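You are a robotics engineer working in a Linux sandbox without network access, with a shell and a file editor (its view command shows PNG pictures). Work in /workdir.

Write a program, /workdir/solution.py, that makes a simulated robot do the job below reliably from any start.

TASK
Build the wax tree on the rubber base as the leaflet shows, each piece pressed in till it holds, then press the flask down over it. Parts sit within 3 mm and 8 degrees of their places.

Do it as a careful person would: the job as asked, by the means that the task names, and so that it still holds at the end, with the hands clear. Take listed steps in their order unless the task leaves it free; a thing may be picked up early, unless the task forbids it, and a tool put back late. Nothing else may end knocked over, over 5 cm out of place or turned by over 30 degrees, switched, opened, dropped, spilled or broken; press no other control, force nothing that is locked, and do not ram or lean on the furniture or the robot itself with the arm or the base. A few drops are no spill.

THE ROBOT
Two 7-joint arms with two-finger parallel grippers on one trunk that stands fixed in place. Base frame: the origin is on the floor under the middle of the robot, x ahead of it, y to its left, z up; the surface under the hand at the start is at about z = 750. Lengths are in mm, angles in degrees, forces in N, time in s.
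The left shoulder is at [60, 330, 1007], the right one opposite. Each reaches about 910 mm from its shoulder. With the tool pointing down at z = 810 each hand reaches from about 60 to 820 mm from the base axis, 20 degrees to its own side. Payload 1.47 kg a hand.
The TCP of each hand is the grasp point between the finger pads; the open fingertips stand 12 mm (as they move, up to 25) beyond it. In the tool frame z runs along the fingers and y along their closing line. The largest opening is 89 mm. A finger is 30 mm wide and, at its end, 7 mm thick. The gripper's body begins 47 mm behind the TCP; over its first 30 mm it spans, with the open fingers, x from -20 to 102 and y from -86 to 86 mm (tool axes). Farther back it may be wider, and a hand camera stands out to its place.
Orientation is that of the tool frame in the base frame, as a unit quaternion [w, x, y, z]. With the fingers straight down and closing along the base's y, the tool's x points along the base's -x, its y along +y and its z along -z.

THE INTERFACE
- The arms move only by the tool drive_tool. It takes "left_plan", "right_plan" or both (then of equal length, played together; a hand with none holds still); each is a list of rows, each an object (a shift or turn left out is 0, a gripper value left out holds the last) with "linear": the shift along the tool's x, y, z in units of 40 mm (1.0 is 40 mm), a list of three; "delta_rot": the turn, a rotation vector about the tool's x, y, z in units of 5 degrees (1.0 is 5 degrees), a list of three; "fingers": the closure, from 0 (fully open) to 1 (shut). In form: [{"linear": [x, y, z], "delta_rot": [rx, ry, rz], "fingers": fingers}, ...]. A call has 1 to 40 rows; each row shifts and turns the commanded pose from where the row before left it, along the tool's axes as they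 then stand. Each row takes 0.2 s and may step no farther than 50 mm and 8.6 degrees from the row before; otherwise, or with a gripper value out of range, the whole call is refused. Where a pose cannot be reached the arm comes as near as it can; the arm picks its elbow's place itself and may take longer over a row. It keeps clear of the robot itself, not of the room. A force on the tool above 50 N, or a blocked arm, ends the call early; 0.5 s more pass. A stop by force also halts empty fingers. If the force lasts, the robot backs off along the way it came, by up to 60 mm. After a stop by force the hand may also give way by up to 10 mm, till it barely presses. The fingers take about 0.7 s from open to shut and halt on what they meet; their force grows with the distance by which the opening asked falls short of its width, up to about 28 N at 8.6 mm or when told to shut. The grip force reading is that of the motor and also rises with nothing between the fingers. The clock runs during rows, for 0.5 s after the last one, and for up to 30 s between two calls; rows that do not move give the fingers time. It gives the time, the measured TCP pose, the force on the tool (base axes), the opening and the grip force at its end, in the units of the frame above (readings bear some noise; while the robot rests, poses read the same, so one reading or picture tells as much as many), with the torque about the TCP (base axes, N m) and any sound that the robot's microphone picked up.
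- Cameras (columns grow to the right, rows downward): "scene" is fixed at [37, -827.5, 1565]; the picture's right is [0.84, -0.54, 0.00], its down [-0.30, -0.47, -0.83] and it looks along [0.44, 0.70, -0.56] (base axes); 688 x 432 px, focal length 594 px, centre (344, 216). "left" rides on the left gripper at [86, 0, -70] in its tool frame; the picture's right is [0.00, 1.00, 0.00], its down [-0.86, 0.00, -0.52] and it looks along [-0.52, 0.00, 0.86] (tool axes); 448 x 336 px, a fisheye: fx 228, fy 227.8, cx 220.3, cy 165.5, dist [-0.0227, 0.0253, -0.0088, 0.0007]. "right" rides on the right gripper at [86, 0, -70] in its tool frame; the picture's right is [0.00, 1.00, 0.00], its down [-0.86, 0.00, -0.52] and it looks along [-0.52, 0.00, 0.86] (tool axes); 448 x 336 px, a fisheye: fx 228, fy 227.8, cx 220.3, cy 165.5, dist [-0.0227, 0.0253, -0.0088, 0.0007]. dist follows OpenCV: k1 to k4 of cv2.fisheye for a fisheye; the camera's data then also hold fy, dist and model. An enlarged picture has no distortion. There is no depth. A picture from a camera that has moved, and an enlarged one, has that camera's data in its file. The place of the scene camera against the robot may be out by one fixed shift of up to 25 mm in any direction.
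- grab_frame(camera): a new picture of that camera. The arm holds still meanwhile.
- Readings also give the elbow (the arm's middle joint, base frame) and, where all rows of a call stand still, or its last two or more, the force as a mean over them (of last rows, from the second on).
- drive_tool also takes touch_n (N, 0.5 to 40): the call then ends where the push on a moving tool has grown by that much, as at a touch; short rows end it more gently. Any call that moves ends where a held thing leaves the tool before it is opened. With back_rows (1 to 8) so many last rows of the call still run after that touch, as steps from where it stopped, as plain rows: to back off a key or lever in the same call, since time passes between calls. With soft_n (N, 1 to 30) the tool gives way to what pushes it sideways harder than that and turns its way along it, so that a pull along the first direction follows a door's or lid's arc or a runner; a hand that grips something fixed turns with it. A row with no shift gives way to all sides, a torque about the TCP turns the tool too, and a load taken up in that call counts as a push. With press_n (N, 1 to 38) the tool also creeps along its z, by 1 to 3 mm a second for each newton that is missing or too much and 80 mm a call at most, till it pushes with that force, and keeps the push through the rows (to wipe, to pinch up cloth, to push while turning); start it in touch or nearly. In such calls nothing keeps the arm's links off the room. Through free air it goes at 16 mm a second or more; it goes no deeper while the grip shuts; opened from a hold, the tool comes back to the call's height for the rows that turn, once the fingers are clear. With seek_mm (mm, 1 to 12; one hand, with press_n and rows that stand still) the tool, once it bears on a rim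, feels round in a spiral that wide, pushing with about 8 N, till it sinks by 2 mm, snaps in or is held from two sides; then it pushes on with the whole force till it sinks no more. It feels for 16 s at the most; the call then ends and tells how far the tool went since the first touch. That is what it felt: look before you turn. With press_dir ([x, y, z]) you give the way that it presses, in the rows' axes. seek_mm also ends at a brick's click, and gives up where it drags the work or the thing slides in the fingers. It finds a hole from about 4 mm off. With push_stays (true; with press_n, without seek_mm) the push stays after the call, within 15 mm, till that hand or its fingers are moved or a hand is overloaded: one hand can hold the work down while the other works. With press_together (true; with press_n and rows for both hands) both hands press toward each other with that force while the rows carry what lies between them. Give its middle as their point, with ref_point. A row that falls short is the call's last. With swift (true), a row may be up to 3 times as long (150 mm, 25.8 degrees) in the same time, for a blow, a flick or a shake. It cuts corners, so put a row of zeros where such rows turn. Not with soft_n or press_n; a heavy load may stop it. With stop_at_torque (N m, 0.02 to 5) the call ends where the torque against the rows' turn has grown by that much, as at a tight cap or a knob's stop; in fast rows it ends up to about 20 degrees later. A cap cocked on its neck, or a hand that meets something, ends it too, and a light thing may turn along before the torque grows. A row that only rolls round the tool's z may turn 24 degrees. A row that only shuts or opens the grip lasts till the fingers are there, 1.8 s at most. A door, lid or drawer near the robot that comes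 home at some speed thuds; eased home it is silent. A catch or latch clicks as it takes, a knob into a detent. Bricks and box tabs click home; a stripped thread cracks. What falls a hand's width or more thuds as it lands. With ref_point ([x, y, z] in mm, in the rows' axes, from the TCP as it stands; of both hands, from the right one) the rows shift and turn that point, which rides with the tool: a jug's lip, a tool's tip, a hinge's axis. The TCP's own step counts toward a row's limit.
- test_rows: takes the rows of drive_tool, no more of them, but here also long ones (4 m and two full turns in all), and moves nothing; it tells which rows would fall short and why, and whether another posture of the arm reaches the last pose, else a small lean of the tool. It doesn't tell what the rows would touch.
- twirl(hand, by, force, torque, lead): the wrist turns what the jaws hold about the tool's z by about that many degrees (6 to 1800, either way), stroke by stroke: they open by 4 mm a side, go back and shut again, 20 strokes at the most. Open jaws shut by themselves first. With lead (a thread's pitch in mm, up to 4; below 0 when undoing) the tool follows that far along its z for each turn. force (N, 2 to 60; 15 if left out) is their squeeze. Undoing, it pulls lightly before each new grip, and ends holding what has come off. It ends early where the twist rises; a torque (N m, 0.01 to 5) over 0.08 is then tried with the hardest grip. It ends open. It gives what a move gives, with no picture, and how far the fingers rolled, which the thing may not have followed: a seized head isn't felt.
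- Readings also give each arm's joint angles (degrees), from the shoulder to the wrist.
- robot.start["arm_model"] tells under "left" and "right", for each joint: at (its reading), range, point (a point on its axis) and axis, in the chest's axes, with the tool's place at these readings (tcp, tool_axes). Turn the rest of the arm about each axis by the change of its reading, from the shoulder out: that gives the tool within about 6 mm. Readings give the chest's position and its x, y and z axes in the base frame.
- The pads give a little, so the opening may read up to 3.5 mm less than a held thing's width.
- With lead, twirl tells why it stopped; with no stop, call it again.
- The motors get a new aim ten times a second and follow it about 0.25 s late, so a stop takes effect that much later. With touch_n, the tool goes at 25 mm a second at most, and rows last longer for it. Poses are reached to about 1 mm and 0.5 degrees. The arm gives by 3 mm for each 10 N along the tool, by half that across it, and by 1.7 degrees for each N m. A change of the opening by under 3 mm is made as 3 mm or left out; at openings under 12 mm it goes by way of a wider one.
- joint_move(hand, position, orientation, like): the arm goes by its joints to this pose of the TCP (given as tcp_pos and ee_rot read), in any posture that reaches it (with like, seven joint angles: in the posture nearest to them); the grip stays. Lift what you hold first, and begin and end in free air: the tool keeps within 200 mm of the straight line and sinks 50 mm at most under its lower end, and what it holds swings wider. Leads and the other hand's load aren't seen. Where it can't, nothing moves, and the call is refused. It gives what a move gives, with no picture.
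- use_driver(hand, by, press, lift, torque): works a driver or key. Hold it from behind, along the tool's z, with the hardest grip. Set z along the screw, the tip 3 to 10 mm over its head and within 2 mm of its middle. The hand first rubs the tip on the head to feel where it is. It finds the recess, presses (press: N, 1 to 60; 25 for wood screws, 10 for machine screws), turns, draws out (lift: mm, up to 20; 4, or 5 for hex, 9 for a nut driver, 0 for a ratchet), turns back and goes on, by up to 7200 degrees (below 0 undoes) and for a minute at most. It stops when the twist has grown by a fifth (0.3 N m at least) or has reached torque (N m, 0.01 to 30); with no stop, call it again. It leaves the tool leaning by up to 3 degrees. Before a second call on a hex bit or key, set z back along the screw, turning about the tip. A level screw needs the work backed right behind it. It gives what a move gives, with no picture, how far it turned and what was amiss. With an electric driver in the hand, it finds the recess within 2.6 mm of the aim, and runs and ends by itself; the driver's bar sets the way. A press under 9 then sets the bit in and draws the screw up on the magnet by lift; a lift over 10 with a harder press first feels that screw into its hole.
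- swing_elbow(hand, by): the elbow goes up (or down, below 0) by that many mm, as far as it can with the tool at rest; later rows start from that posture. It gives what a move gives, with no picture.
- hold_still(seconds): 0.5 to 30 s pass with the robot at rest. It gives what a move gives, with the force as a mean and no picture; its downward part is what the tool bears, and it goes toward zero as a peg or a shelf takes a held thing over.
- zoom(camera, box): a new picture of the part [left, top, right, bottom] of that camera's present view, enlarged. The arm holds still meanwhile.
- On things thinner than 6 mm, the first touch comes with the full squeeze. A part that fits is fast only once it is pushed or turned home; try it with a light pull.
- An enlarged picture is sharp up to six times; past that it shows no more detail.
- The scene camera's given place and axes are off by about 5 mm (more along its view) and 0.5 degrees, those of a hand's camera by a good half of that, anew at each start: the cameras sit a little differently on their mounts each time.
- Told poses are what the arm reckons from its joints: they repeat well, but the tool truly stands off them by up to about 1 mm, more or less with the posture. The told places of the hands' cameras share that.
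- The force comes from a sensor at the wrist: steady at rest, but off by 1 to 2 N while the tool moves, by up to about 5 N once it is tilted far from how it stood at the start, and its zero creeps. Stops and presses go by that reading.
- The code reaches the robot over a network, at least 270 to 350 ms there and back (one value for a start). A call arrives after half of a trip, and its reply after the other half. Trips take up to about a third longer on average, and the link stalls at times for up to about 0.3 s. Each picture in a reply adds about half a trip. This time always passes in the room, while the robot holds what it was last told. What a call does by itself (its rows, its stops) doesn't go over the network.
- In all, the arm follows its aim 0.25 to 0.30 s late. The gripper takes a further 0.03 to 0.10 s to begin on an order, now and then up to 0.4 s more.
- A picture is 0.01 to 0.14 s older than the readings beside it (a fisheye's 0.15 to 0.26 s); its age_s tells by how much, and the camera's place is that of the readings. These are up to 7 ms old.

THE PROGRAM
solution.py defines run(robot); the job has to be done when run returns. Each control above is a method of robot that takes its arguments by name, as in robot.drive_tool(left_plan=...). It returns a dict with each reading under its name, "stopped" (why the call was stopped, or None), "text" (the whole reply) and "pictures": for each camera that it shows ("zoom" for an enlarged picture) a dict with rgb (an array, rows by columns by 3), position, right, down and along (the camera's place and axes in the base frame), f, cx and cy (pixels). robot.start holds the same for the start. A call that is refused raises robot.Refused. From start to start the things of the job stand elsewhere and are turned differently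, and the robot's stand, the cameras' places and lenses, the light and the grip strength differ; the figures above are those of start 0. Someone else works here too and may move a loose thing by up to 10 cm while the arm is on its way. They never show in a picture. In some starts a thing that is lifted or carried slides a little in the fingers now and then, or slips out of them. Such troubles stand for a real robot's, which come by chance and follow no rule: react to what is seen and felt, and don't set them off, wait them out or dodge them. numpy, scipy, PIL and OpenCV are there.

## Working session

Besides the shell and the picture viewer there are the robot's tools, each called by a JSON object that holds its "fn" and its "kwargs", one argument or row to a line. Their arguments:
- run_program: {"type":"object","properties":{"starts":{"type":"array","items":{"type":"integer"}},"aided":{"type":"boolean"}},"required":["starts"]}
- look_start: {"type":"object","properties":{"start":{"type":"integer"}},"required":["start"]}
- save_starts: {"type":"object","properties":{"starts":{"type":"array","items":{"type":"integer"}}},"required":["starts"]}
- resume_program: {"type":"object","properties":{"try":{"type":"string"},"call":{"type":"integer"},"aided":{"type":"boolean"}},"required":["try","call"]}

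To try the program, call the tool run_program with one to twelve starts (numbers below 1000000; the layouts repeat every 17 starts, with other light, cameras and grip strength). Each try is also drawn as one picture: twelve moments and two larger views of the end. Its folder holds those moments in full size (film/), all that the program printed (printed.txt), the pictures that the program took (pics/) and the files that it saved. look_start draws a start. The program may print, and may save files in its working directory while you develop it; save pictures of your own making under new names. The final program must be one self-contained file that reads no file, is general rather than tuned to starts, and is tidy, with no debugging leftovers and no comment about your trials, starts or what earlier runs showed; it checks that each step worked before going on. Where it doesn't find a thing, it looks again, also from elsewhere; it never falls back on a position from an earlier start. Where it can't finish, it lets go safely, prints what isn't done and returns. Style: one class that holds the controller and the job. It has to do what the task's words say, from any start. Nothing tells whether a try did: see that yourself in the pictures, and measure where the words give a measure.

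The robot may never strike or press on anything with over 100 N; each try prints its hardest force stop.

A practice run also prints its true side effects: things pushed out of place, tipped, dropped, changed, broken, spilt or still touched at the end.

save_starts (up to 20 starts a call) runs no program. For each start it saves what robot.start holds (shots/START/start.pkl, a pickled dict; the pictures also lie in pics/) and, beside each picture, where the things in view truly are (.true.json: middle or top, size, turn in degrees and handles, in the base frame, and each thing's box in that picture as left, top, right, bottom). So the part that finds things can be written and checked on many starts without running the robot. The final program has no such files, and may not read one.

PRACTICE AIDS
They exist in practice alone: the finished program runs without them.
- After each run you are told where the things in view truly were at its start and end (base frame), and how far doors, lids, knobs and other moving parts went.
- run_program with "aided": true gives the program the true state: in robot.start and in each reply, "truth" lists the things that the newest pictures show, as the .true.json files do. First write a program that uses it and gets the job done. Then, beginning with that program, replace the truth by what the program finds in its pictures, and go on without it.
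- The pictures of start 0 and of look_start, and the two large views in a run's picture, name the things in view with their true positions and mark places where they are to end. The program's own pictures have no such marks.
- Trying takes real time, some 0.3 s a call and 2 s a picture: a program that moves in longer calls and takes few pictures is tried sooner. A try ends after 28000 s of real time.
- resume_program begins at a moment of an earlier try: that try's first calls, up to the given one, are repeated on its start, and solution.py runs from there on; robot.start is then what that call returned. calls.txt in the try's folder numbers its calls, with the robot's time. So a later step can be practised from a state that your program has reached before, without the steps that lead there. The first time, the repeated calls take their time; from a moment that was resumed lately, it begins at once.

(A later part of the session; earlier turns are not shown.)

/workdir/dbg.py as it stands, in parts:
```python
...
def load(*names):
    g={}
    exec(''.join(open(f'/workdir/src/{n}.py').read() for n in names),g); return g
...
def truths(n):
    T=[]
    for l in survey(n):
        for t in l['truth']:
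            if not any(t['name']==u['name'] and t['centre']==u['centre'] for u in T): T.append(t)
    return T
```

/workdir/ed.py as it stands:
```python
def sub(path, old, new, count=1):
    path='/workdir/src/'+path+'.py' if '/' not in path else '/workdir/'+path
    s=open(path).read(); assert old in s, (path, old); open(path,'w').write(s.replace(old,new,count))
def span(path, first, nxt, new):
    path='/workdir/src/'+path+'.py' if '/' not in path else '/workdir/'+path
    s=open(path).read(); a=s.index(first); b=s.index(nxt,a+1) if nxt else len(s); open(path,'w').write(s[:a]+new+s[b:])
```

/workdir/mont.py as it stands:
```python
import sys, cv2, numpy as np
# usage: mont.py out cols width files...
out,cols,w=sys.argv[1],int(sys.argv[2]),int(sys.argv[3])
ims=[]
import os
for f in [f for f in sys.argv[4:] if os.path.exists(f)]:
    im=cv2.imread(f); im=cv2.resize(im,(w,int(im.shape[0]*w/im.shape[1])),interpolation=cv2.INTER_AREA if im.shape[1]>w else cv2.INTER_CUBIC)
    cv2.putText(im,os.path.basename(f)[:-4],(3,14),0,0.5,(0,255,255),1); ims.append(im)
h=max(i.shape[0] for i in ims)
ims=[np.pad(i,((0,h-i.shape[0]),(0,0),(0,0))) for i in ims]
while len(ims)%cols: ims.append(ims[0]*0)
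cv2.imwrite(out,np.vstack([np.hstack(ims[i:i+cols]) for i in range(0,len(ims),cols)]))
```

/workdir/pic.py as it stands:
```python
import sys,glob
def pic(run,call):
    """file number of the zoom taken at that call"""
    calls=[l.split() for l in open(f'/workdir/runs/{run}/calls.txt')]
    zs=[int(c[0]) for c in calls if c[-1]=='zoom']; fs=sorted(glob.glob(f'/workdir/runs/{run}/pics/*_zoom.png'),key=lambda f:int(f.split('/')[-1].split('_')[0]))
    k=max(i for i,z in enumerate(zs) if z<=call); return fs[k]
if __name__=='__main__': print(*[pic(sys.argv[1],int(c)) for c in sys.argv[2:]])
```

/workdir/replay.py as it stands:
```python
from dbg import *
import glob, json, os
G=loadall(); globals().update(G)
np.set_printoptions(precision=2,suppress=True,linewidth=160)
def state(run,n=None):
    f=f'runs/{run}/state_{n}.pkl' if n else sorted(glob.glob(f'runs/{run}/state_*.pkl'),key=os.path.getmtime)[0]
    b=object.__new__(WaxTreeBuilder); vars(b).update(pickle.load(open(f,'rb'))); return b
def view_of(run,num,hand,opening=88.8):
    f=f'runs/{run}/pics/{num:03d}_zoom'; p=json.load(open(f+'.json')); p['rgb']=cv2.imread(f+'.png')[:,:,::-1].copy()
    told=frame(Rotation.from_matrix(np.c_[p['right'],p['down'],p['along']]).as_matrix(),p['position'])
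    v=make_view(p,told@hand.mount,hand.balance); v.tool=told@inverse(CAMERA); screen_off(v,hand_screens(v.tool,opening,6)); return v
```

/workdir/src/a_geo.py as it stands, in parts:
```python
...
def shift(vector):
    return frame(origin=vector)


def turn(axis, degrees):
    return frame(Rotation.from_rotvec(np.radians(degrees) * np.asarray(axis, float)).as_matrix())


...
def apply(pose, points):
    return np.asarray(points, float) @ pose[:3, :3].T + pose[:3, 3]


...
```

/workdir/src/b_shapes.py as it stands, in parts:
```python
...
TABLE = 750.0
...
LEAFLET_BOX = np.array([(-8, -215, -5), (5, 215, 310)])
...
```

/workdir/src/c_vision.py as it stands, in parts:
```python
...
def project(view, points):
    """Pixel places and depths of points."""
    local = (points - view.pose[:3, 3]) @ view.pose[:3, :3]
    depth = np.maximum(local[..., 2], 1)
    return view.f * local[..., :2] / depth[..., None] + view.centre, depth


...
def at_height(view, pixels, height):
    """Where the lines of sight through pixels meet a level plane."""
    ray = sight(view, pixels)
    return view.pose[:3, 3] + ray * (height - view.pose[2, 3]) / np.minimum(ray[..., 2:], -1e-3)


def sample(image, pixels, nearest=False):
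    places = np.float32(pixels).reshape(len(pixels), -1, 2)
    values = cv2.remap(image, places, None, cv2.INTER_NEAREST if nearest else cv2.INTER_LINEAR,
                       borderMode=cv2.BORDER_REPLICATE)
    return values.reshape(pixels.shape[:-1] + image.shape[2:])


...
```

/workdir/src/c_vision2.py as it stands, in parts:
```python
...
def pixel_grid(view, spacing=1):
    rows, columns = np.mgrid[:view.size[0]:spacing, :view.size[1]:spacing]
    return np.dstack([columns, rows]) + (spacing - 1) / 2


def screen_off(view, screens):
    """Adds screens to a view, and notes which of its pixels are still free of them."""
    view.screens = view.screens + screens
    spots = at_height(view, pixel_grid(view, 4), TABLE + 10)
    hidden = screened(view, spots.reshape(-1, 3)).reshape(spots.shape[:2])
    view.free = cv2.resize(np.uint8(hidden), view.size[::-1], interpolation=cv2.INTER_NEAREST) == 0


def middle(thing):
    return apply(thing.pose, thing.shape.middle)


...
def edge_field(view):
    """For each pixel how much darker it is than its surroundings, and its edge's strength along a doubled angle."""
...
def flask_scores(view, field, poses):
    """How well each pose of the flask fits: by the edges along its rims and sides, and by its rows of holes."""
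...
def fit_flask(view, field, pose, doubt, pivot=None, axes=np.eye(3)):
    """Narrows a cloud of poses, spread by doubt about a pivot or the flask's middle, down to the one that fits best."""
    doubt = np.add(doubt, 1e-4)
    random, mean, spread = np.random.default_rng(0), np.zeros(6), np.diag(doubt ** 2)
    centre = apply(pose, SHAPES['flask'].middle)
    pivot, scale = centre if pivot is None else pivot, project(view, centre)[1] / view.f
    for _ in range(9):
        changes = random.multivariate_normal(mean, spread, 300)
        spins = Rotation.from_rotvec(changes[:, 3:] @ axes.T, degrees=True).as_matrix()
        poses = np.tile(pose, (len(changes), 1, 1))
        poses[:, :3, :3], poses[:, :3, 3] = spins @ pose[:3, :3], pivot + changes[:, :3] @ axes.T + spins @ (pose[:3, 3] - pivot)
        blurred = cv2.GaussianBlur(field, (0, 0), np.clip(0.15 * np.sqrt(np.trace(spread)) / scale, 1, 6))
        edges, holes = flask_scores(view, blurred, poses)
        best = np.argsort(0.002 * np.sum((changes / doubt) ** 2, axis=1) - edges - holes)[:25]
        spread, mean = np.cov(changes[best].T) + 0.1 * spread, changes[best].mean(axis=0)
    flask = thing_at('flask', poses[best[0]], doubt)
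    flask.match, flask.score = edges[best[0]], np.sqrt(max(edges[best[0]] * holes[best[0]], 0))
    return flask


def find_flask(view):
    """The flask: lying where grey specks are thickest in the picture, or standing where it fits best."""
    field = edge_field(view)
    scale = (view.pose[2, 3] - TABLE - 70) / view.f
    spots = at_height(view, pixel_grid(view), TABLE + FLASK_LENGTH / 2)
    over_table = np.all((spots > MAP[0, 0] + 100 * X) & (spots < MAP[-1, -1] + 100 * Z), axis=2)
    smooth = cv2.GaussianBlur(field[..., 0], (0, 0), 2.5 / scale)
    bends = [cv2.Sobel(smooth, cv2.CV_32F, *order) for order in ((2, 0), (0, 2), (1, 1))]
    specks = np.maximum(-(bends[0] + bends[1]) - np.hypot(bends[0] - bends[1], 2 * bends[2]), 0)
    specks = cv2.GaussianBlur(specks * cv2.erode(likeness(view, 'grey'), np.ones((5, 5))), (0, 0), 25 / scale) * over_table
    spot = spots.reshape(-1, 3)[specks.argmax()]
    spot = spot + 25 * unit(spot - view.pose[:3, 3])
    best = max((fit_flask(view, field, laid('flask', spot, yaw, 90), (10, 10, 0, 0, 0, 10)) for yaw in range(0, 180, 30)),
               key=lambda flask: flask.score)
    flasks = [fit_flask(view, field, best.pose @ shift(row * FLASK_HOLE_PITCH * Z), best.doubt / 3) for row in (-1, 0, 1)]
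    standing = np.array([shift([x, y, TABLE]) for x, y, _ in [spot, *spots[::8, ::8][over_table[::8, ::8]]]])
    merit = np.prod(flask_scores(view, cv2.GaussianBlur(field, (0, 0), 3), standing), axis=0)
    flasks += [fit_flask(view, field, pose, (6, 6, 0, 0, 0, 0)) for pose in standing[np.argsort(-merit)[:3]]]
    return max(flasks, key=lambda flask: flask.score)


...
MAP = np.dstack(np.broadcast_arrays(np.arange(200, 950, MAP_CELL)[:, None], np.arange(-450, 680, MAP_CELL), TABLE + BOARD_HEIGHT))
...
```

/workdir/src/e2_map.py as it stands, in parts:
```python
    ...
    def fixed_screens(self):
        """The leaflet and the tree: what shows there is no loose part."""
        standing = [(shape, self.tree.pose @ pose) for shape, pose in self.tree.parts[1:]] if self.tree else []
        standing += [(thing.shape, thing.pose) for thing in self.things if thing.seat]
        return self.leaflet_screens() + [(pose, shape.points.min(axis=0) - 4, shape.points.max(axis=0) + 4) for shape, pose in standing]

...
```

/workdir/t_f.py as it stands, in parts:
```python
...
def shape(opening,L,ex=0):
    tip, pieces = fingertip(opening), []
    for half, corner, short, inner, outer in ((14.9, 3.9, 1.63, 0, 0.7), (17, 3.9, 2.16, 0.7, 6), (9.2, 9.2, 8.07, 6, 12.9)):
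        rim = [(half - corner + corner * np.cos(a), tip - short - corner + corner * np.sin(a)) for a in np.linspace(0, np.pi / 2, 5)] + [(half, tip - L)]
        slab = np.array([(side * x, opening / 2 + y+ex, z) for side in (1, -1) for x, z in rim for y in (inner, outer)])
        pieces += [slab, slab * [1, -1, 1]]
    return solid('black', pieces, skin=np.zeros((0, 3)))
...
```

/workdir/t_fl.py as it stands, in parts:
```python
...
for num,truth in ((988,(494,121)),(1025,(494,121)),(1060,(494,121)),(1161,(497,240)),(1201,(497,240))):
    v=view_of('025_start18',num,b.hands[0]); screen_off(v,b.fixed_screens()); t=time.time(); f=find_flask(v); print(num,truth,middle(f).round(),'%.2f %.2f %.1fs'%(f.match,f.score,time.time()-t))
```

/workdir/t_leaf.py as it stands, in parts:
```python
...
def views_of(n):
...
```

```bash
cd /workdir; awk -F'[][ ]' '$2>=188 && $2<=200 || $2>=290 && $2<=300 || $2>=770' runs/028_start22/log.txt | grep -v guess | cut -c1-200; echo; awk -F'[][ ]' '$2>=66 && $2<=78' runs/028_start19/log.txt | grep -v guess | cut -c1-200
```

```text
[188 368]  pick True l [565.   21.  800.7] o5.9 F[-0.1  0.2  0.4] (8s)
[190 370]   fit examine | m0.43 n77 s11 -0.5 -0.0 -0.3 0.0 -4.4 0.0
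[190 370]   GRIP True m0.43 [ -8.6  -0.1   0.4   0.1 -16.4   0.1]
[190 370]  lift True l [564.9  21.3 825.3] o5.9 F[0.2 0.3 0.2] (5s)
[193 379]   fit tree_stays | m0.84 n463 s349 -0.3 0.1 0.0 -0.0 0.0 -0.9
[196 389]   watch None watching eye [-248.9 -144.8  119.3] (5s)
[198 389]   fit sight_up | m0.88 n849 s716 -0.2 0.2 0.0 0.1 -0.0 1.4 | m0.39 n88 s42 1.1 0.0 -1.6 0.0 11.6 0.0
[198 389]   GRIP True m0.39 [ 7.7  0.  -0.5  0.  15.1 -0. ]
[198 389]  insert !! False l [697.3 203.8 870.4] o5.9 F[-0.1  0.4  0.4] (22s)
[200 396]   fit examine | m0.61 n62 s26 -0.1 0.0 -0.3 0.0 1.4 0.0
[200 396]  lift True l [697.1 203.8 895.7] o5.9 F[-0.3  0.5 -0.3] (5s)
[291 576]   fit examine | m0.19 n78 s-16 -0.4 0.0 -0.1 -0.0 -4.5 -0.0
[291 576]   GRIP True m0.19 [ -3.1   0.   -5.4  -0.  -16.2  -0. ]
[291 576]  lift True l [604.9 -21.1 826. ] o5.9 F[-0.3  0.  -0.2] (5s)
[294 587]   fit tree_stays | m0.86 n585 s464 0.2 0.3 0.1 -0.0 0.0 0.6
[297 596]   watch None watching eye [-248.8 -144.3  120.2] (5s)
[299 596]   fit sight_up | m0.82 n1450 s1086 0.2 -0.6 0.3 -0.0 0.1 -0.3 | m0.35 n43 s6 1.2 0.0 0.9 0.0 2.8 0.0
[299 596]   GRIP True m0.35 [ 3.3 -0.   5.5  0.  14.4 -0. ]
[299 596]  insert !! False l [668.  198.2 863.8] o5.9 F[-0.2 -0.1 -0.1] (25s)
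[770 1509]   fit sight_thing | m1.03 n0 s0 0.1 0.1 0.2 -0.0 0.0 0.1
[772 1513]  pick True l [550.  -66.  836.2] o5.5 F[-0.6  0.1  0.2] (13s)
[774 1516]   fit examine | m0.74 n0 s0 0.2 0.1 0.1 -0.1 0.1 0.8
[774 1516]  lift True l [550.5 -65.8 861.7] o5.5 F[-0.5 -0.2 -3.1] (3s)
[780 1527]   fit examine | m1.00 n0 s0 0.1 -0.2 0.6 -1.0 0.0 -0.7
[782 1534]    touch row 14
[782 1534]   lower True l [453.2 139.1 901.6] o5.5 F[-0.5 -0.1 -2.4] tip[-199.3  -19.2   -1.3] (2s)
[784 1537]  set_down True l [453.2 139.1 931.7] o12.8 F[-0.3 -0.3  0.1] (14s)
[784 1537] move True l [453.2 139.1 931.7] o12.8 F[-0.3 -0.3  0.1] (30s)
[784 1537] === part 15 flask
[789 1544] locate  flask [435.1  75.8 825. ] tilt 0 s0.31 m0.24 (7s)
[789 1544] route  flask home 15 grasps left room 6.0 6.0 ease 20 z[ 0. -0. -1.] take[ 31   7   0 118   0  53 121] put[ -17   38   40   81  -25   69 -119] (17s)
[796 1576]   fit sight_thing | m0.15 n0 s-0 -0.7 1.1 1.2 -2.6 -2.7 -0.4
[796 1576]  pick !! False l [478.6  76.3 947.3] o19.6 F[-0.7 -0.2  0.4] (12s)
[796 1576] move !! False l [478.6  76.3 947.3] o19.6 F[-0.7 -0.2  0.4] (12s)
[796 1576] recover None l [478.6  76.3 947.3] o19.6 F[-0.7 -0.2  0.4] (0s)
[796 1576] === part 15 flask
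[802 1585] locate  flask [496.7 139.  825. ] tilt 0 s0.49 m0.67 (7s)
[802 1585] route  flask home 15 grasps left room 6.0 6.0 ease 25 z[ 0. -0. -1.] take[ 22  -2   0 130   0  51 -97] put[  12   29    0   85    0   64 -101] (14s)
[808 1613]   fit sight_thing | m0.93 n0 s0 0.0 0.1 -2.2 -0.1 0.7 -1.0
[810 1617]   fit sight_thing | m0.93 n0 s0 0.2 0.2 -0.6 -0.1 -0.0 0.0
[812 1621]  pick True l [460.7 161.1 903.1] o5.3 F[-0.4  0.1  0.1] (14s)
[814 1624]   fit examine | m0.93 n0 s0 -0.1 -0.0 2.4 -0.4 -0.8 -0.7
[814 1624]   GRIP True m0.93 [-2.7  0.9  2.7 -0.4 -0.8 -0.7]
[814 1624]  lift True l [460.5 161.1 928.4] o5.3 F[-0.3  0.  -3.4] (3s)
[817 1630]   fit tree_stays | m0.96 n225 s213 0.0 -0.3 -0.0 0.0 -0.0 0.9
[819 1634]   fit sight_up | m0.86 n189 s150 -0.2 0.0 0.0 0.0 -0.0 0.3 | m0.76 n0 s0 -0.1 -0.1 0.3 -0.4 -0.1 0.1
[821 1639]   fit sight_up | m0.95 n92 s84 0.2 0.1 0.0 0.0 -0.0 0.1 | m0.81 n0 s0 -0.1 0.1 0.3 -0.2 -0.0 0.2
[823 1644]   fit sight_up | m0.96 n81 s76 0.2 0.2 0.0 -0.0 -0.0 -0.0 | m0.84 n0 s0 0.0 0.0 0.1 -0.5 -0.1 -0.1
[825 1648]   fit sight_up | m0.98 n127 s122 -0.1 -0.0 0.0 -0.0 -0.0 -0.0 | m0.80 n0 s0 0.1 0.4 -0.2 -0.3 -0.2 0.1
[827 1651]   fit sight_up | m0.98 n138 s134 0.1 0.1 0.0 -0.0 -0.0 -0.0 | m0.80 n0 s0 -0.5 0.3 -0.3 -0.4 -0.2 0.9
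[829 1659]   lower False l [654.3 194.1 912.3] o5.5 F[-0.8  0.6 -2.1] tip[ 0.6 -0.2  8.1] (4s)
[830 1659]   fit sight_up | m0.99 n140 s137 -0.0 -0.5 0.0 -0.0 -0.0 -0.0 | m0.83 n0 s0 0.2 0.3 -0.3 -0.5 -0.3 0.0
[830 1659]   sits True l [654.4 193.9 912.1] o5.5 F[-0.8  0.6 -2.1] tip[0.6 0.4 7.9] (0s)
[830 1659]  insert True l [654.4 193.9 912.1] o5.5 F[-0.8  0.6 -2.1] (32s)
[836 1674]    touch row 20
[836 1674]   lower True l [693.2 177.4 925.3] o79.2 F[-0.3  0.2  1.3] (2s)
[837 1678]     heard: snap 16 [('heard', 'snap')]
[837 1678]    push True l [692.9 177.8 924.7] o77.7 F[-10.4   3.   19. ] (4s)
[837 1678]   press True l [692.9 177.8 924.7] o77.7 F[-10.4   3.   19. ] (4s)
[838 1680]  press_flask True l [693.6 177.2 943.1] o79.2 F[-0.6  0.1  0.2] (9s)
[839 1680]  fit sight_thing | m0.98 n54 s52 0.1 0.1 0.0 0.0 0.0 0.0 | m1.22 n0 s1 -0.4 0.2 -1.5 -0.2 0.5 1.5
[839 1680] move True l [693.7 177.2 943. ] o79.2 F[-0.6  0.1  0.2] (63s)
[842 1687] END

[66 136]   fit sight_up | m1.00 n436 s434 -0.4 0.4 -0.2 0.0 -0.0 -0.5 | m0.79 n120 s104 -0.0 -0.1 0.2 -0.6 -0.0 -1.1
[69 139]   fit sight_up | m0.95 n378 s364 -0.3 0.2 -0.1 -0.1 -0.0 -0.2 | m0.65 n161 s113 -0.0 0.1 0.1 -0.5 0.0 -0.8
[72 142]   fit sight_up | m0.90 n259 s236 -0.2 0.2 -0.0 -0.0 -0.0 -0.1 | m0.69 n160 s106 0.0 0.0 -0.4 0.1 -0.4 0.1
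[74 148]    touch row 12
[74 148]   lower True l [743.4 277.6 803.8] o12.8 F[-1.4 -0.5  0.2] tip[ 0.5  0.  21.3] (1s)
[76 148]   fit sight_up | m0.92 n359 s330 0.5 -0.3 -0.0 -0.0 -0.1 -0.2 | m0.54 n159 s81 0.1 0.4 0.2 -0.6 0.4 -1.0
[76 148]   sits !! False l [743.4 277.2 804.1] o12.8 F[-1.4 -0.5  0.2] tip[-1.1 -0.1 21.5] (0s)
[76 148]  insert !! False l [743.4 277.2 804.1] o12.8 F[-1.4 -0.5  0.2] (22s)
[78 151]   fit examine | m0.84 n75 s57 0.0 -0.3 -0.2 1.3 -1.1 2.1
[78 151]  lift True l [743.9 278.  828.5] o12.8 F[-0.4 -0.5 -1. ] (2s)
```

```bash
cd /workdir; awk -F'[][ ]' '$2>=960' runs/028_start23/log.txt | grep -v guess | cut -c1-200 | head -40; python3 pic.py 028_start23 1000; ls runs/028_start23/state_*
```

```text
[961 1898]  pick True l [591.8 127.  921.9] o11.9 F[0.7 1.1 0.6] (10s)
[962 1901]  twist True l [590.6 127.  922.2] o11.9 F[1.2 0.7 0.1] (2s)
[963 1904]    heard: snap 16 [('heard', 'snap')]
[963 1904]   push True l [593.9 125.5 920.4] o12.2 F[-0.2  1.8 15.4] tip[  3.3  -1.7 121.2] (3s)
[963 1904]  press True l [593.9 125.5 920.4] o12.2 F[-0.2  1.8 15.4] (3s)
[966 1908]  fit sight_thing | m0.89 n1018 s847 -0.6 0.1 0.3 -0.1 0.0 0.1 | m0.98 n125 s120 -0.2 -0.1 0.1 0.9 -0.1 0.2
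[966 1908] move True l [590.1 126.7 938.2] o16.0 F[0.7 1.2 0.4] (18s)
[966 1908] === part 15 flask
[973 1920] locate  flask [ 714.3 -164.1  794.5] tilt 90 s0.82 m0.60 (9s)
[973 1920] route  flask table None grasps left room 6.0 6.0 ease 22 z[ 0. -0. -1.] take[  55   54   -6   88 -128   61 -114] put[ 13   1   0 126   0  52 -76] (2s)
[980 1939]   fit sight_thing | m1.05 n0 s0 1.1 -0.7 0.1 0.7 -0.1 0.8
[982 1943]   fit sight_thing | m1.03 n0 s0 -0.5 -0.4 0.0 -0.1 -0.1 0.0
[984 1947]  pick True l [ 637.7 -154.6  836.6] o5.4 F[1.3 1.2 1.5] (10s)
[986 1950]   fit examine | m0.82 n0 s0 -0.1 0.1 0.5 0.0 0.8 -0.9
[986 1950]  lift True l [ 637.3 -155.2  861.8] o5.4 F[ 1.6  1.5 -2. ] (2s)
[987 1953]   !! REFUSED joint_move it found no way there; nothing moved
[991 1960]   fit examine | m0.94 n0 s0 -0.3 -0.1 0.9 -0.9 0.9 -1.9
[993 1967]    touch row 14
[993 1967]   lower True l [502.  219.2 902.2] o5.4 F[ 0.5  0.5 -1.8] tip[-43.7  93.5 148.7] (1s)
[995 1971]  set_down True l [502.2 219.2 932.2] o12.9 F[1.  1.2 0.6] (10s)
[995 1971] move True l [502.2 219.2 932.2] o12.9 F[1.  1.2 0.6] (22s)
[995 1971] === part 15 flask
[1001 1982] locate None  (7s)
[1034 2036] survey None missing 0 wall 536 front 774 (38s)
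[1034 2036] === part 15 flask
[1040 2064] locate None  (9s)
[1073 2116] survey None missing 0 wall 536 front 774 (28s)
[1073 2116] === part 15 flask
[1079 2140] locate None  (7s)
[1112 2192] survey None missing 0 wall 536 front 774 (27s)
[1112 2192] === part 15 flask
[1118 2216] locate None  (7s)
[1151 2268] survey None missing 0 wall 538 front 774 (28s)
[1151 2268] === part 15 flask
[1157 2293] locate None  (7s)
[1190 2346] survey None missing 0 wall 536 front 774 (28s)
[1190 2346] === part 15 flask
[1196 2370] locate None  (7s)
[1229 2422] survey None missing 0 wall 536 front 774 (28s)
[1229 2422] === part 15 flask
/workdir/runs/028_start23/pics/1057_zoom.png
runs/028_start23/state_102.pkl
runs/028_start23/state_1034.pkl
runs/028_start23/state_1073.pkl
runs/028_start23/state_1112.pkl
runs/028_start23/state_1151.pkl
runs/028_start23/state_1190.pkl
runs/028_start23/state_1229.pkl
runs/028_start23/state_141.pkl
runs/028_start23/state_168.pkl
runs/028_start23/state_195.pkl
runs/028_start23/state_211.pkl
runs/028_start23/state_249.pkl
runs/028_start23/state_290.pkl
runs/028_start23/state_331.pkl
runs/028_start23/state_351.pkl
runs/028_start23/state_363.pkl
runs/028_start23/state_38.pkl
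runs/028_start23/state_388.pkl
runs/028_start23/state_42.pkl
runs/028_start23/state_429.pkl
runs/028_start23/state_446.pkl
runs/028_start23/state_462.pkl
runs/028_start23/state_493.pkl
runs/028_start23/state_518.pkl
runs/028_start23/state_562.pkl
runs/028_start23/state_579.pkl
runs/028_start23/state_624.pkl
runs/028_start23/state_637.pkl
runs/028_start23/state_676.pkl
runs/028_start23/state_694.pkl
runs/028_start23/state_733.pkl
runs/028_start23/state_752.pkl
runs/028_start23/state_785.pkl
runs/028_start23/state_800.pkl
runs/028_start23/state_812.pkl
runs/028_start23/state_84.pkl
runs/028_start23/state_846.pkl
runs/028_start23/state_860.pkl
runs/028_start23/state_901.pkl
runs/028_start23/state_918.pkl
runs/028_start23/state_951.pkl
runs/028_start23/state_966.pkl
runs/028_start23/state_995.pkl
```

```bash
cd /workdir; python3 mont.py v/m.jpg 3 600 $(python3 pic.py 028_start23 1001 1040 1079) $(python3 pic.py 028_start22 789 802) $(python3 pic.py 028_start19 754); grep "locate  flask" runs/028_start19/log.txt; cat > /tmp/t.py <<'E'
from replay import *
for n in (995,1034,1073):
    b=state('028_start23',n); print([(t.kind,middle(t),t.score) for t in b.things])
E
PYTHONPATH=. python3 /tmp/t.py
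```

```text
[726 1336] locate  flask [817.9 -92.5 794.5] tilt 90 s0.79 m0.68 (8s)
[755 1402] locate  flask [ 524.7 -119.6  825. ] tilt 0 s0.31 m0.23 (7s)
[767 1445] locate  flask [544.2 -41.1 825. ] tilt 0 s0.47 m0.64 (9s)
[812 1553] locate  flask [755.8 256.4 834.5] tilt 0 s0.00 m1.10 (0s)Traceback (most recent call last):
  File "/tmp/t.py", line 1, in <module>
    from replay import *
  File "/workdir/replay.py", line 1, in <module>
    from dbg import *
  File "/workdir/dbg.py", line 1, in <module>
    import pickle, numpy as np, cv2
ModuleNotFoundError: No module named 'cv2'
```

View /workdir/v/m.jpg

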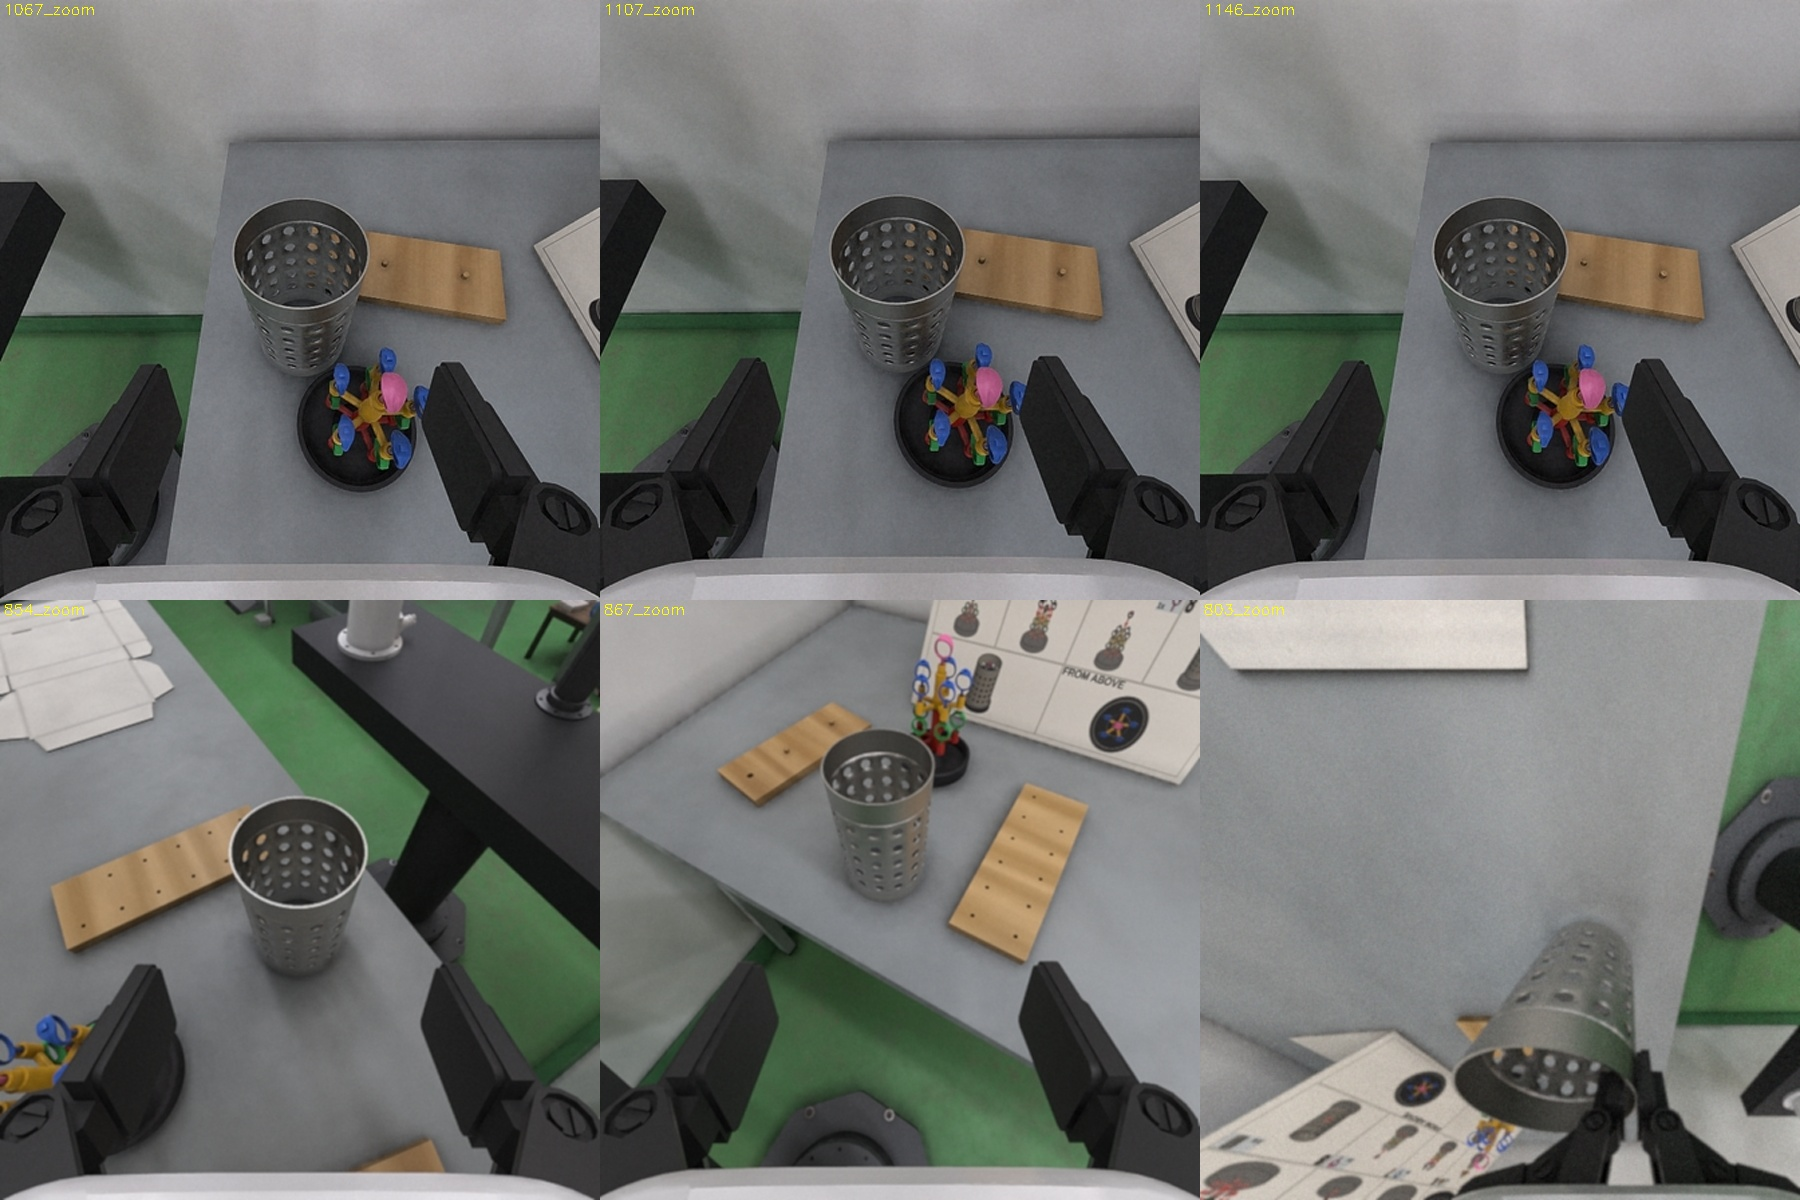

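```bash
cd /workdir; cat > t_stand.py <<'E'
from replay import *
import time
cases=[('028_start23',995,1067,(545,219)),('028_start23',1034,1107,(545,219)),('028_start22',784,854,(497,139)),('028_start22',784,867,(497,139))]
import pic
cases.append(('028_start19',750,int(pic.pic('028_start19',755).split('/')[-1].split('_')[0]),(544,-41)))
for run,n,p,true in cases:
    ns=sorted(int(f.split('_')[-1][:-4]) for f in glob.glob(f'runs/{run}/state_*.pkl')); n=min(ns,key=lambda k:abs(k-n))
    b=state(run,n); v=view_of(run,p,b.hands[0]); screen_off(v,b.fixed_screens())
    t=time.time(); f=find_flask(v); t=time.time()-t
    g=fit_flask(v,edge_field(v),shift([*true,TABLE]),(6,6,0,0,0,0))
    px=project(v,apply(g.pose,g.shape.skin[::10]))[0]
    print(run,p,'map',[middle(x) for x in b.things],'found',middle(f),'%.2f %.2f'%(f.score,f.match),'true',middle(g),'%.2f %.2f'%(g.score,g.match),'free %.2f'%sample(np.float32(v.free),px).mean(),'%.1fs'%t)
E
python3 t_stand.py
```

```text
028_start23 1067 map [array([481.97, 155.91, 753.67]), array([545.27, 219.95, 823.9 ])] found [580.78 131.1  825.  ] 0.43 0.35 true [544.98 220.85 825.  ] 0.42 0.68 free 0.95 2.6s
028_start23 1107 map [array([546.37, 218.83, 825.  ])] found [579.95 131.38 825.  ] 0.42 0.36 true [544.66 221.01 825.  ] 0.44 0.64 free 0.95 2.4s
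028_start22 854 map [array([496.35, 139.73, 823.86])] found [435.09  75.81 825.  ] 0.31 0.24 true [495.52 138.17 825.  ] 0.28 0.69 free 1.00 2.5s
028_start22 867 map [array([496.35, 139.73, 823.86])] found [496.66 139.03 825.  ] 0.49 0.67 true [496.65 139.03 825.  ] 0.49 0.67 free 0.99 2.1s
028_start19 814 map [array([545.82, -38.98, 823.97])] found [ 524.71 -119.62  825.  ] 0.31 0.23 true [544.11 -40.02 825.  ] 0.31 0.66 free 1.00 2.4s
```

```bash
cd /workdir; cat dbg.py | head -50; cat t_fl.py | head -40; cat mkmaps.py | head -40
```

```text
import pickle, numpy as np, cv2
np.set_printoptions(precision=2,suppress=True,linewidth=170)
def load(*names):
    g={}
    exec(''.join(open(f'/workdir/src/{n}.py').read() for n in names),g); return g
def overlay(G,view,placed,k=1):
    im=cv2.resize(view.rgb[:,:,::-1].copy(),None,fx=k,fy=k,interpolation=cv2.INTER_CUBIC)
    for o in G['outlines'](view,placed):
        if len(o[0]):
            for u,v in G['project'](view,o[0])[0]: cv2.circle(im,(int((u+.5)*k),int((v+.5)*k)),0 if k<2 else 1,(255,255,0),-1)
    return im
def grid(ims,cols,out,w=None):
    if w: ims=[cv2.resize(i,(w,w*i.shape[0]//i.shape[1]),interpolation=cv2.INTER_AREA) for i in ims]
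    ims=list(ims)
    while len(ims)%cols: ims.append(ims[0]*0)
    cv2.imwrite(out,np.vstack([np.hstack(ims[i:i+cols]) for i in range(0,len(ims),cols)]))
def survey(n):
    return pickle.load(open(f'/workdir/runs/{9 if n<9 else 10:03d}_start{n}/log.pkl','rb'))
def toview(G,l,bal=(1,1,1)):
    v=G['make_view'](l['pic'],l['pose'],bal); v.tool=l['tool']; return v
import glob,json
def loadall():
    g={}
    exec(''.join(open(f).read() for f in sorted(glob.glob('/workdir/src/*.py'))),g); return g
def truths(n):
    T=[]
    for l in survey(n):
        for t in l['truth']:
            if not any(t['name']==u['name'] and t['centre']==u['centre'] for u in T): T.append(t)
    return T
from replay import *
import time
b=state('025_start18',916)
for num,truth in ((988,(494,121)),(1025,(494,121)),(1060,(494,121)),(1161,(497,240)),(1201,(497,240))):
    v=view_of('025_start18',num,b.hands[0]); screen_off(v,b.fixed_screens()); t=time.time(); f=find_flask(v); print(num,truth,middle(f).round(),'%.2f %.2f %.1fs'%(f.match,f.score,time.time()-t))
from t_leaf import *
from multiprocessing import Pool
cv2.setNumThreads(1)
leaf=pickle.load(open('leaf.pkl','rb'))
def one(n):
    V=views_of(n); W=[v for v in V if v.l['name']=='survey']
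    for v in W: screen_off(v,[(leaf[n]@turn(Y,20),*LEAFLET_BOX)])
    wood,shown=np.sum([wood_in(v) for v in W],axis=0); things=[]
    for t in truths(n):
        k=[k for k in SHAPES if k.split()[0] in t['name'] and ('wax' in t['name'] or 'rubber' in t['name'] or 'perfor' in t['name'])]
        if not k: continue
        k=k[0]; c=np.array(t['centre'],float)
        if k=='band': P=shift([c[0],c[1],755])@turn(Z,t['yaw']+90)
        elif k=='base': P=shift([c[0],c[1],750])
        elif k=='stem': P=laid(k,c,t['yaw']+180,90)
        elif k in('signet','dome'): P=laid(k,c,t['yaw']-90,85 if k=='signet' else 82)
        else:
            vs=[v for v in V if v.l['name']==t['name']]
            if k=='flask': P=max((find_flask(v) for v in W+vs),key=lambda f:f.score).pose
            else:
                r=[recognise(v,SHAPES[k].colour,p) for v in vs+W for p in patches(v,SHAPES[k].colour)]
                th=max((x for x in r if x.kind==k and np.linalg.norm(middle(x)-c)<20),key=lambda x:x.score); P=shift(c-middle(th))@th.pose
        things.append((k,P))
    return dict(things=things,wood=wood/np.maximum(shown,1),leaflet=leaf[n],wall=find_wall(W))
if __name__=='__main__':
    with Pool(2) as P: R=P.map(one,range(17))
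    pickle.dump(R,open('maps.pkl','wb')); print([len(r['things']) for r in R])
```

```bash
cd /workdir; cat t_leaf.py | head -12; cat > /tmp/e.py <<'E'
from ed import *
sub('c_vision2',"flask.match, flask.score = edges[best[0]], np.sqrt(max(edges[best[0]] * holes[best[0]], 0))","flask.match, flask.score = edges[best[0]], edges[best[0]] * holes[best[0]] ** 0.25")
sub('c_vision2',"""    merit = np.prod(flask_scores(view, cv2.GaussianBlur(field, (0, 0), 3), standing), axis=0)
    flasks += [fit_flask(view, field, pose, (6, 6, 0, 0, 0, 0)) for pose in standing[np.argsort(-merit)[:3]]]""",
"""    edges, holes = flask_scores(view, cv2.GaussianBlur(field, (0, 0), 2.5), standing)
    flasks += [fit_flask(view, field, pose, (6, 6, 0, 0, 0, 0)) for pose in standing[np.argsort(-edges * holes ** 0.25)[:4]]]""")
sub('c_vision2',"spots[::8, ::8][over_table[::8, ::8]]","spots[::6, ::6][over_table[::6, ::6]]")
E
PYTHONPATH=.:$PYTHONPATH python3 /tmp/e.py; python3 t_stand.py; python3 t_fl.py
cat > t_lie.py <<'E'
from t_leaf import *
from multiprocessing import Pool
cv2.setNumThreads(1)
leaf=pickle.load(open('leaf.pkl','rb'))
def one(n):
    V=views_of(n); W=[v for v in V if v.l['name']=='survey' or 'flask' in v.l['name']]
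    c=[t['centre'] for t in truths(n) if 'perfor' in t['name']][0]; out=[]
    for v in W:
        screen_off(v,[(leaf[n]@turn(Y,20),*LEAFLET_BOX)]); f=find_flask(v); e=np.linalg.norm(middle(f)-c)
        out.append('%s%.2f/%.2f'%('*' if e<8 else '~' if e<40 else ' ',f.score,f.match))
    return out
if __name__=='__main__':
    with Pool(2) as P:
        for n,r in enumerate(P.map(one,range(17))): print(n,*r)
E
python3 t_lie.py
```

```text
from dbg import *
import time
G=loadall(); globals().update(G)
def views_of(n):
    L=survey(n); bal={}; mount={}
    for l in L:
        if l['name']=='survey' and l['pose'][0,3]>600 and l['hand'] not in bal:
            v=toview(G,l); screen_off(v,hand_screens(v.tool,88.8,3))
            P=at_height(v,pixel_grid(v),750); m=(P[...,0]>490)&(P[...,0]<670)&v.free
            h=np.median(v.hue[m],axis=0); bal[l['hand']]=1/3/np.array([h[0],1-h.sum(),h[1]])
    for l in L:
        if l['name']=='fingers':
028_start23 1067 map [array([481.97, 155.91, 753.67]), array([545.27, 219.95, 823.9 ])] found [580.72 131.13 825.  ] 0.30 0.35 true [544.98 220.85 825.  ] 0.49 0.68 free 0.95 2.9s
028_start23 1107 map [array([546.37, 218.83, 825.  ])] found [544.61 221.01 825.  ] 0.48 0.64 true [544.66 221.01 825.  ] 0.48 0.64 free 0.95 3.0s
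028_start22 854 map [array([496.35, 139.73, 823.86])] found [495.54 138.21 825.  ] 0.40 0.69 true [495.52 138.17 825.  ] 0.40 0.69 free 1.00 2.9s
028_start22 867 map [array([496.35, 139.73, 823.86])] found [496.64 139.01 825.  ] 0.52 0.67 true [496.65 139.03 825.  ] 0.52 0.67 free 0.99 2.9s
028_start19 814 map [array([545.82, -38.98, 823.97])] found [544.09 -40.   825.  ] 0.41 0.66 true [544.11 -40.02 825.  ] 0.41 0.66 free 1.00 2.7s
988 (494, 121) [493. 119. 825.] 0.79 0.57 2.8s
1025 (494, 121) [493. 119. 825.] 0.74 0.53 3.0s
1060 (494, 121) [494. 121. 825.] 0.62 0.46 3.1s
1161 (497, 240) [497. 241. 825.] 0.71 0.54 2.8s
1201 (497, 240) [497. 241. 825.] 0.70 0.53 2.9smultiprocessing.pool.RemoteTraceback: 
"""
Traceback (most recent call last):
  File "/workdir/t_lie.py", line 6, in one
    V=views_of(n); W=[v for v in V if v.l['name']=='survey' or 'flask' in v.l['name']]
  File "/workdir/t_leaf.py", line 8, in views_of
    v=toview(G,l); screen_off(v,hand_screens(v.tool,88.8,3))
                                ~~~~~~~~~~~~^^^^^^^^^^^^^^^
  File "<string>", line 653, in hand_screens
IndexError: index 4 is out of bounds for axis 0 with size 3
"""

The above exception was the direct cause of the following exception:

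Traceback (most recent call last):
  File "/workdir/t_lie.py", line 14, in <module>
    for n,r in enumerate(P.map(one,range(17))): print(n,*r)
                         ~~~~~^^^^^^^^^^^^^^^
IndexError: index 4 is out of bounds for axis 0 with size 3
```

```bash
cd /workdir; sed -i 's/88.8,3)/88.8,6)/; s/,3))$/,6))/' t_leaf.py; sed -n 12,30p t_leaf.py; cat > /tmp/t.py <<'E'
from replay import *
b=state('028_start23',995); v=view_of('028_start23',1067,b.hands[0]); screen_off(v,b.fixed_screens())
field=edge_field(v); spots = at_height(v, pixel_grid(v), TABLE + 75)
ot = np.all((spots > MAP[0, 0] + 100 * X) & (spots < MAP[-1, -1] + 100 * Z), axis=2)
S=np.array([shift([x, y, TABLE]) for x, y, _ in spots[::6, ::6][ot[::6, ::6]]]); print(len(S),v.size)
for blur in (1.5,2.5,4):
    e,h=flask_scores(v,cv2.GaussianBlur(field,(0,0),blur),S)
    for m in (e,e*h**.25):
        print(blur,[(*np.int32(S[i,:2,3]).tolist(),round(float(e[i]),2),round(float(h[i]),2)) for i in np.argsort(-m)[:5]])
E
PYTHONPATH=.:$PYTHONPATH python3 /tmp/t.py
```

```text
        if l['name']=='fingers':
            v=toview(G,l,bal[l['hand']]); v.doubt=3; p0=v.pose
            b=body([(finger_shape(l['opening']),np.eye(4))],v.tool,0); fit([b],[v],(4,3,2,1.2,.7,.5))
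            mount[l['hand']]=inverse(p0)@v.pose; l['m']=(b.match,mount[l['hand']][:3,3])
    out=[]
    for l in L:
        v=toview(G,l,bal[l['hand']]); v.pose=v.pose@mount[l['hand']]; screen_off(v,hand_screens(v.tool,l['opening'],1.5)); v.l=l; out.append(v)
    return out
if __name__=='__main__':
  res={}
  for n in range(17):
    V=views_of(n); W=[v for v in V if v.l['name']=='survey']
    t=time.time(); p=find_leaflet(W); w=find_wall(W); res[n]=p
    print(n,[(round(v.l['m'][0],2),v.l['m'][1]) for v in V if 'm' in v.l],p[:2,3],round(heading(p[:3,0])),w,round(time.time()-t,1))
  pickle.dump(res,open('leaf.pkl','wb'))
4896 (448, 448)
1.5 [(588, 125, 0.45, 0.12), (588, 119, 0.43, 0.16), (582, 125, 0.42, 0.09), (583, 130, 0.38, 0.4), (541, 216, 0.38, 0.05)]
1.5 [(583, 130, 0.38, 0.4), (588, 119, 0.43, 0.16), (589, 130, 0.37, 0.29), (588, 125, 0.45, 0.12), (594, 124, 0.31, 0.36)]
2.5 [(588, 125, 0.45, 0.13), (588, 119, 0.41, 0.13), (582, 125, 0.4, 0.08), (583, 130, 0.38, 0.3), (541, 216, 0.36, 0.06)]
2.5 [(583, 130, 0.38, 0.3), (588, 125, 0.45, 0.13), (589, 130, 0.36, 0.22), (588, 119, 0.41, 0.13), (594, 124, 0.31, 0.26)]
4 [(588, 125, 0.41, 0.09), (588, 119, 0.37, 0.08), (582, 125, 0.37, 0.07), (583, 130, 0.36, 0.19), (589, 130, 0.35, 0.12)]
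4 [(583, 130, 0.36, 0.19), (588, 125, 0.41, 0.09), (589, 130, 0.35, 0.12), (588, 119, 0.37, 0.08), (594, 124, 0.32, 0.14)]
```

```bash
cd /workdir; sed -i "s/l\['opening'\],1.5/l['opening'],6/" t_leaf.py; cat > /tmp/e.py <<'E'
from ed import *
sub('c_vision2',"""    edges, holes = flask_scores(view, cv2.GaussianBlur(field, (0, 0), 2.5), standing)
    flasks += [fit_flask(view, field, pose, (6, 6, 0, 0, 0, 0)) for pose in standing[np.argsort(-edges * holes ** 0.25)[:4]]]""",
"""    edges, holes = flask_scores(view, cv2.GaussianBlur(field, (0, 0), 2.5), standing)
    for _ in range(4):
        pose = standing[np.argmax(edges * holes ** 0.25)]
        edges[np.linalg.norm((standing - pose)[:, :3, 3], axis=1) < 30] = 0
        flasks.append(fit_flask(view, field, pose, (6, 6, 0, 0, 0, 0)))""")
E
PYTHONPATH=.:$PYTHONPATH python3 /tmp/e.py; python3 t_stand.py; python3 t_lie.py
```

```text
028_start23 1067 map [array([481.97, 155.91, 753.67]), array([545.27, 219.95, 823.9 ])] found [544.98 220.85 825.  ] 0.49 0.68 true [544.98 220.85 825.  ] 0.49 0.68 free 0.95 2.9s
028_start23 1107 map [array([546.37, 218.83, 825.  ])] found [544.61 221.01 825.  ] 0.48 0.64 true [544.66 221.01 825.  ] 0.48 0.64 free 0.95 2.8s
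028_start22 854 map [array([496.35, 139.73, 823.86])] found [495.54 138.21 825.  ] 0.40 0.69 true [495.52 138.17 825.  ] 0.40 0.69 free 1.00 2.8s
028_start22 867 map [array([496.35, 139.73, 823.86])] found [496.64 139.01 825.  ] 0.52 0.67 true [496.65 139.03 825.  ] 0.52 0.67 free 0.99 2.6s
028_start19 814 map [array([545.82, -38.98, 823.97])] found [544.13 -39.98 825.  ] 0.40 0.66 true [544.11 -40.02 825.  ] 0.41 0.66 free 1.00 2.5s
0 *0.44/0.49 *0.44/0.53 *0.47/0.48  0.40/0.63 *0.52/0.58  0.16/0.26  0.21/0.36
1  0.21/0.41 *0.50/0.50 *0.54/0.53  0.36/0.53  0.44/0.65  0.24/0.39  0.21/0.41
2  0.21/0.42 *0.64/0.64 *0.69/0.66  0.22/0.41 *0.50/0.66  0.24/0.35  0.25/0.37
3 *0.31/0.45 *0.43/0.43 *0.56/0.54 *0.33/0.44 *0.43/0.43  0.22/0.34  0.18/0.28
4  0.30/0.48 *0.61/0.62 *0.75/0.73  0.18/0.32  0.19/0.29  0.15/0.29  0.17/0.30
5 *0.55/0.59 *0.59/0.59 *0.41/0.43 *0.38/0.49  0.32/0.56  0.25/0.40  0.21/0.32
6  0.20/0.41 *0.60/0.60 *0.77/0.73  0.23/0.35 *0.49/0.51  0.35/0.45  0.18/0.36
7 *0.58/0.59 *0.74/0.71 *0.20/0.32 *0.63/0.69  0.35/0.56  0.18/0.38  0.24/0.39
8 *0.44/0.44 *0.55/0.54 *0.40/0.43  0.21/0.34  0.15/0.15  0.20/0.31  0.21/0.35
9 *0.54/0.54 *0.63/0.62 *0.45/0.48 *0.52/0.56  0.15/0.23  0.27/0.34  0.28/0.35
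10 *0.30/0.41 *0.44/0.47 *0.55/0.56  0.21/0.42  0.40/0.62  0.24/0.40  0.26/0.35
11 *0.35/0.43 *0.47/0.48 *0.56/0.53  0.27/0.36 ~0.48/0.49  0.27/0.44  0.20/0.35
12  0.15/0.24 *0.46/0.46 *0.57/0.54  0.21/0.35 ~0.20/0.27  0.42/0.52  0.17/0.32
13 *0.54/0.56 *0.65/0.66 *0.32/0.38 *0.49/0.59  0.30/0.39  0.26/0.32  0.27/0.43
14 *0.49/0.49 *0.55/0.54 *0.53/0.56 *0.39/0.50  0.37/0.47  0.29/0.47  0.30/0.40
15 *0.48/0.52 *0.45/0.50 *0.46/0.48  0.35/0.63  0.15/0.24  0.22/0.41  0.22/0.34
16  0.21/0.43 *0.54/0.55 *0.67/0.65  0.20/0.40  0.16/0.25  0.25/0.32  0.27/0.39
```

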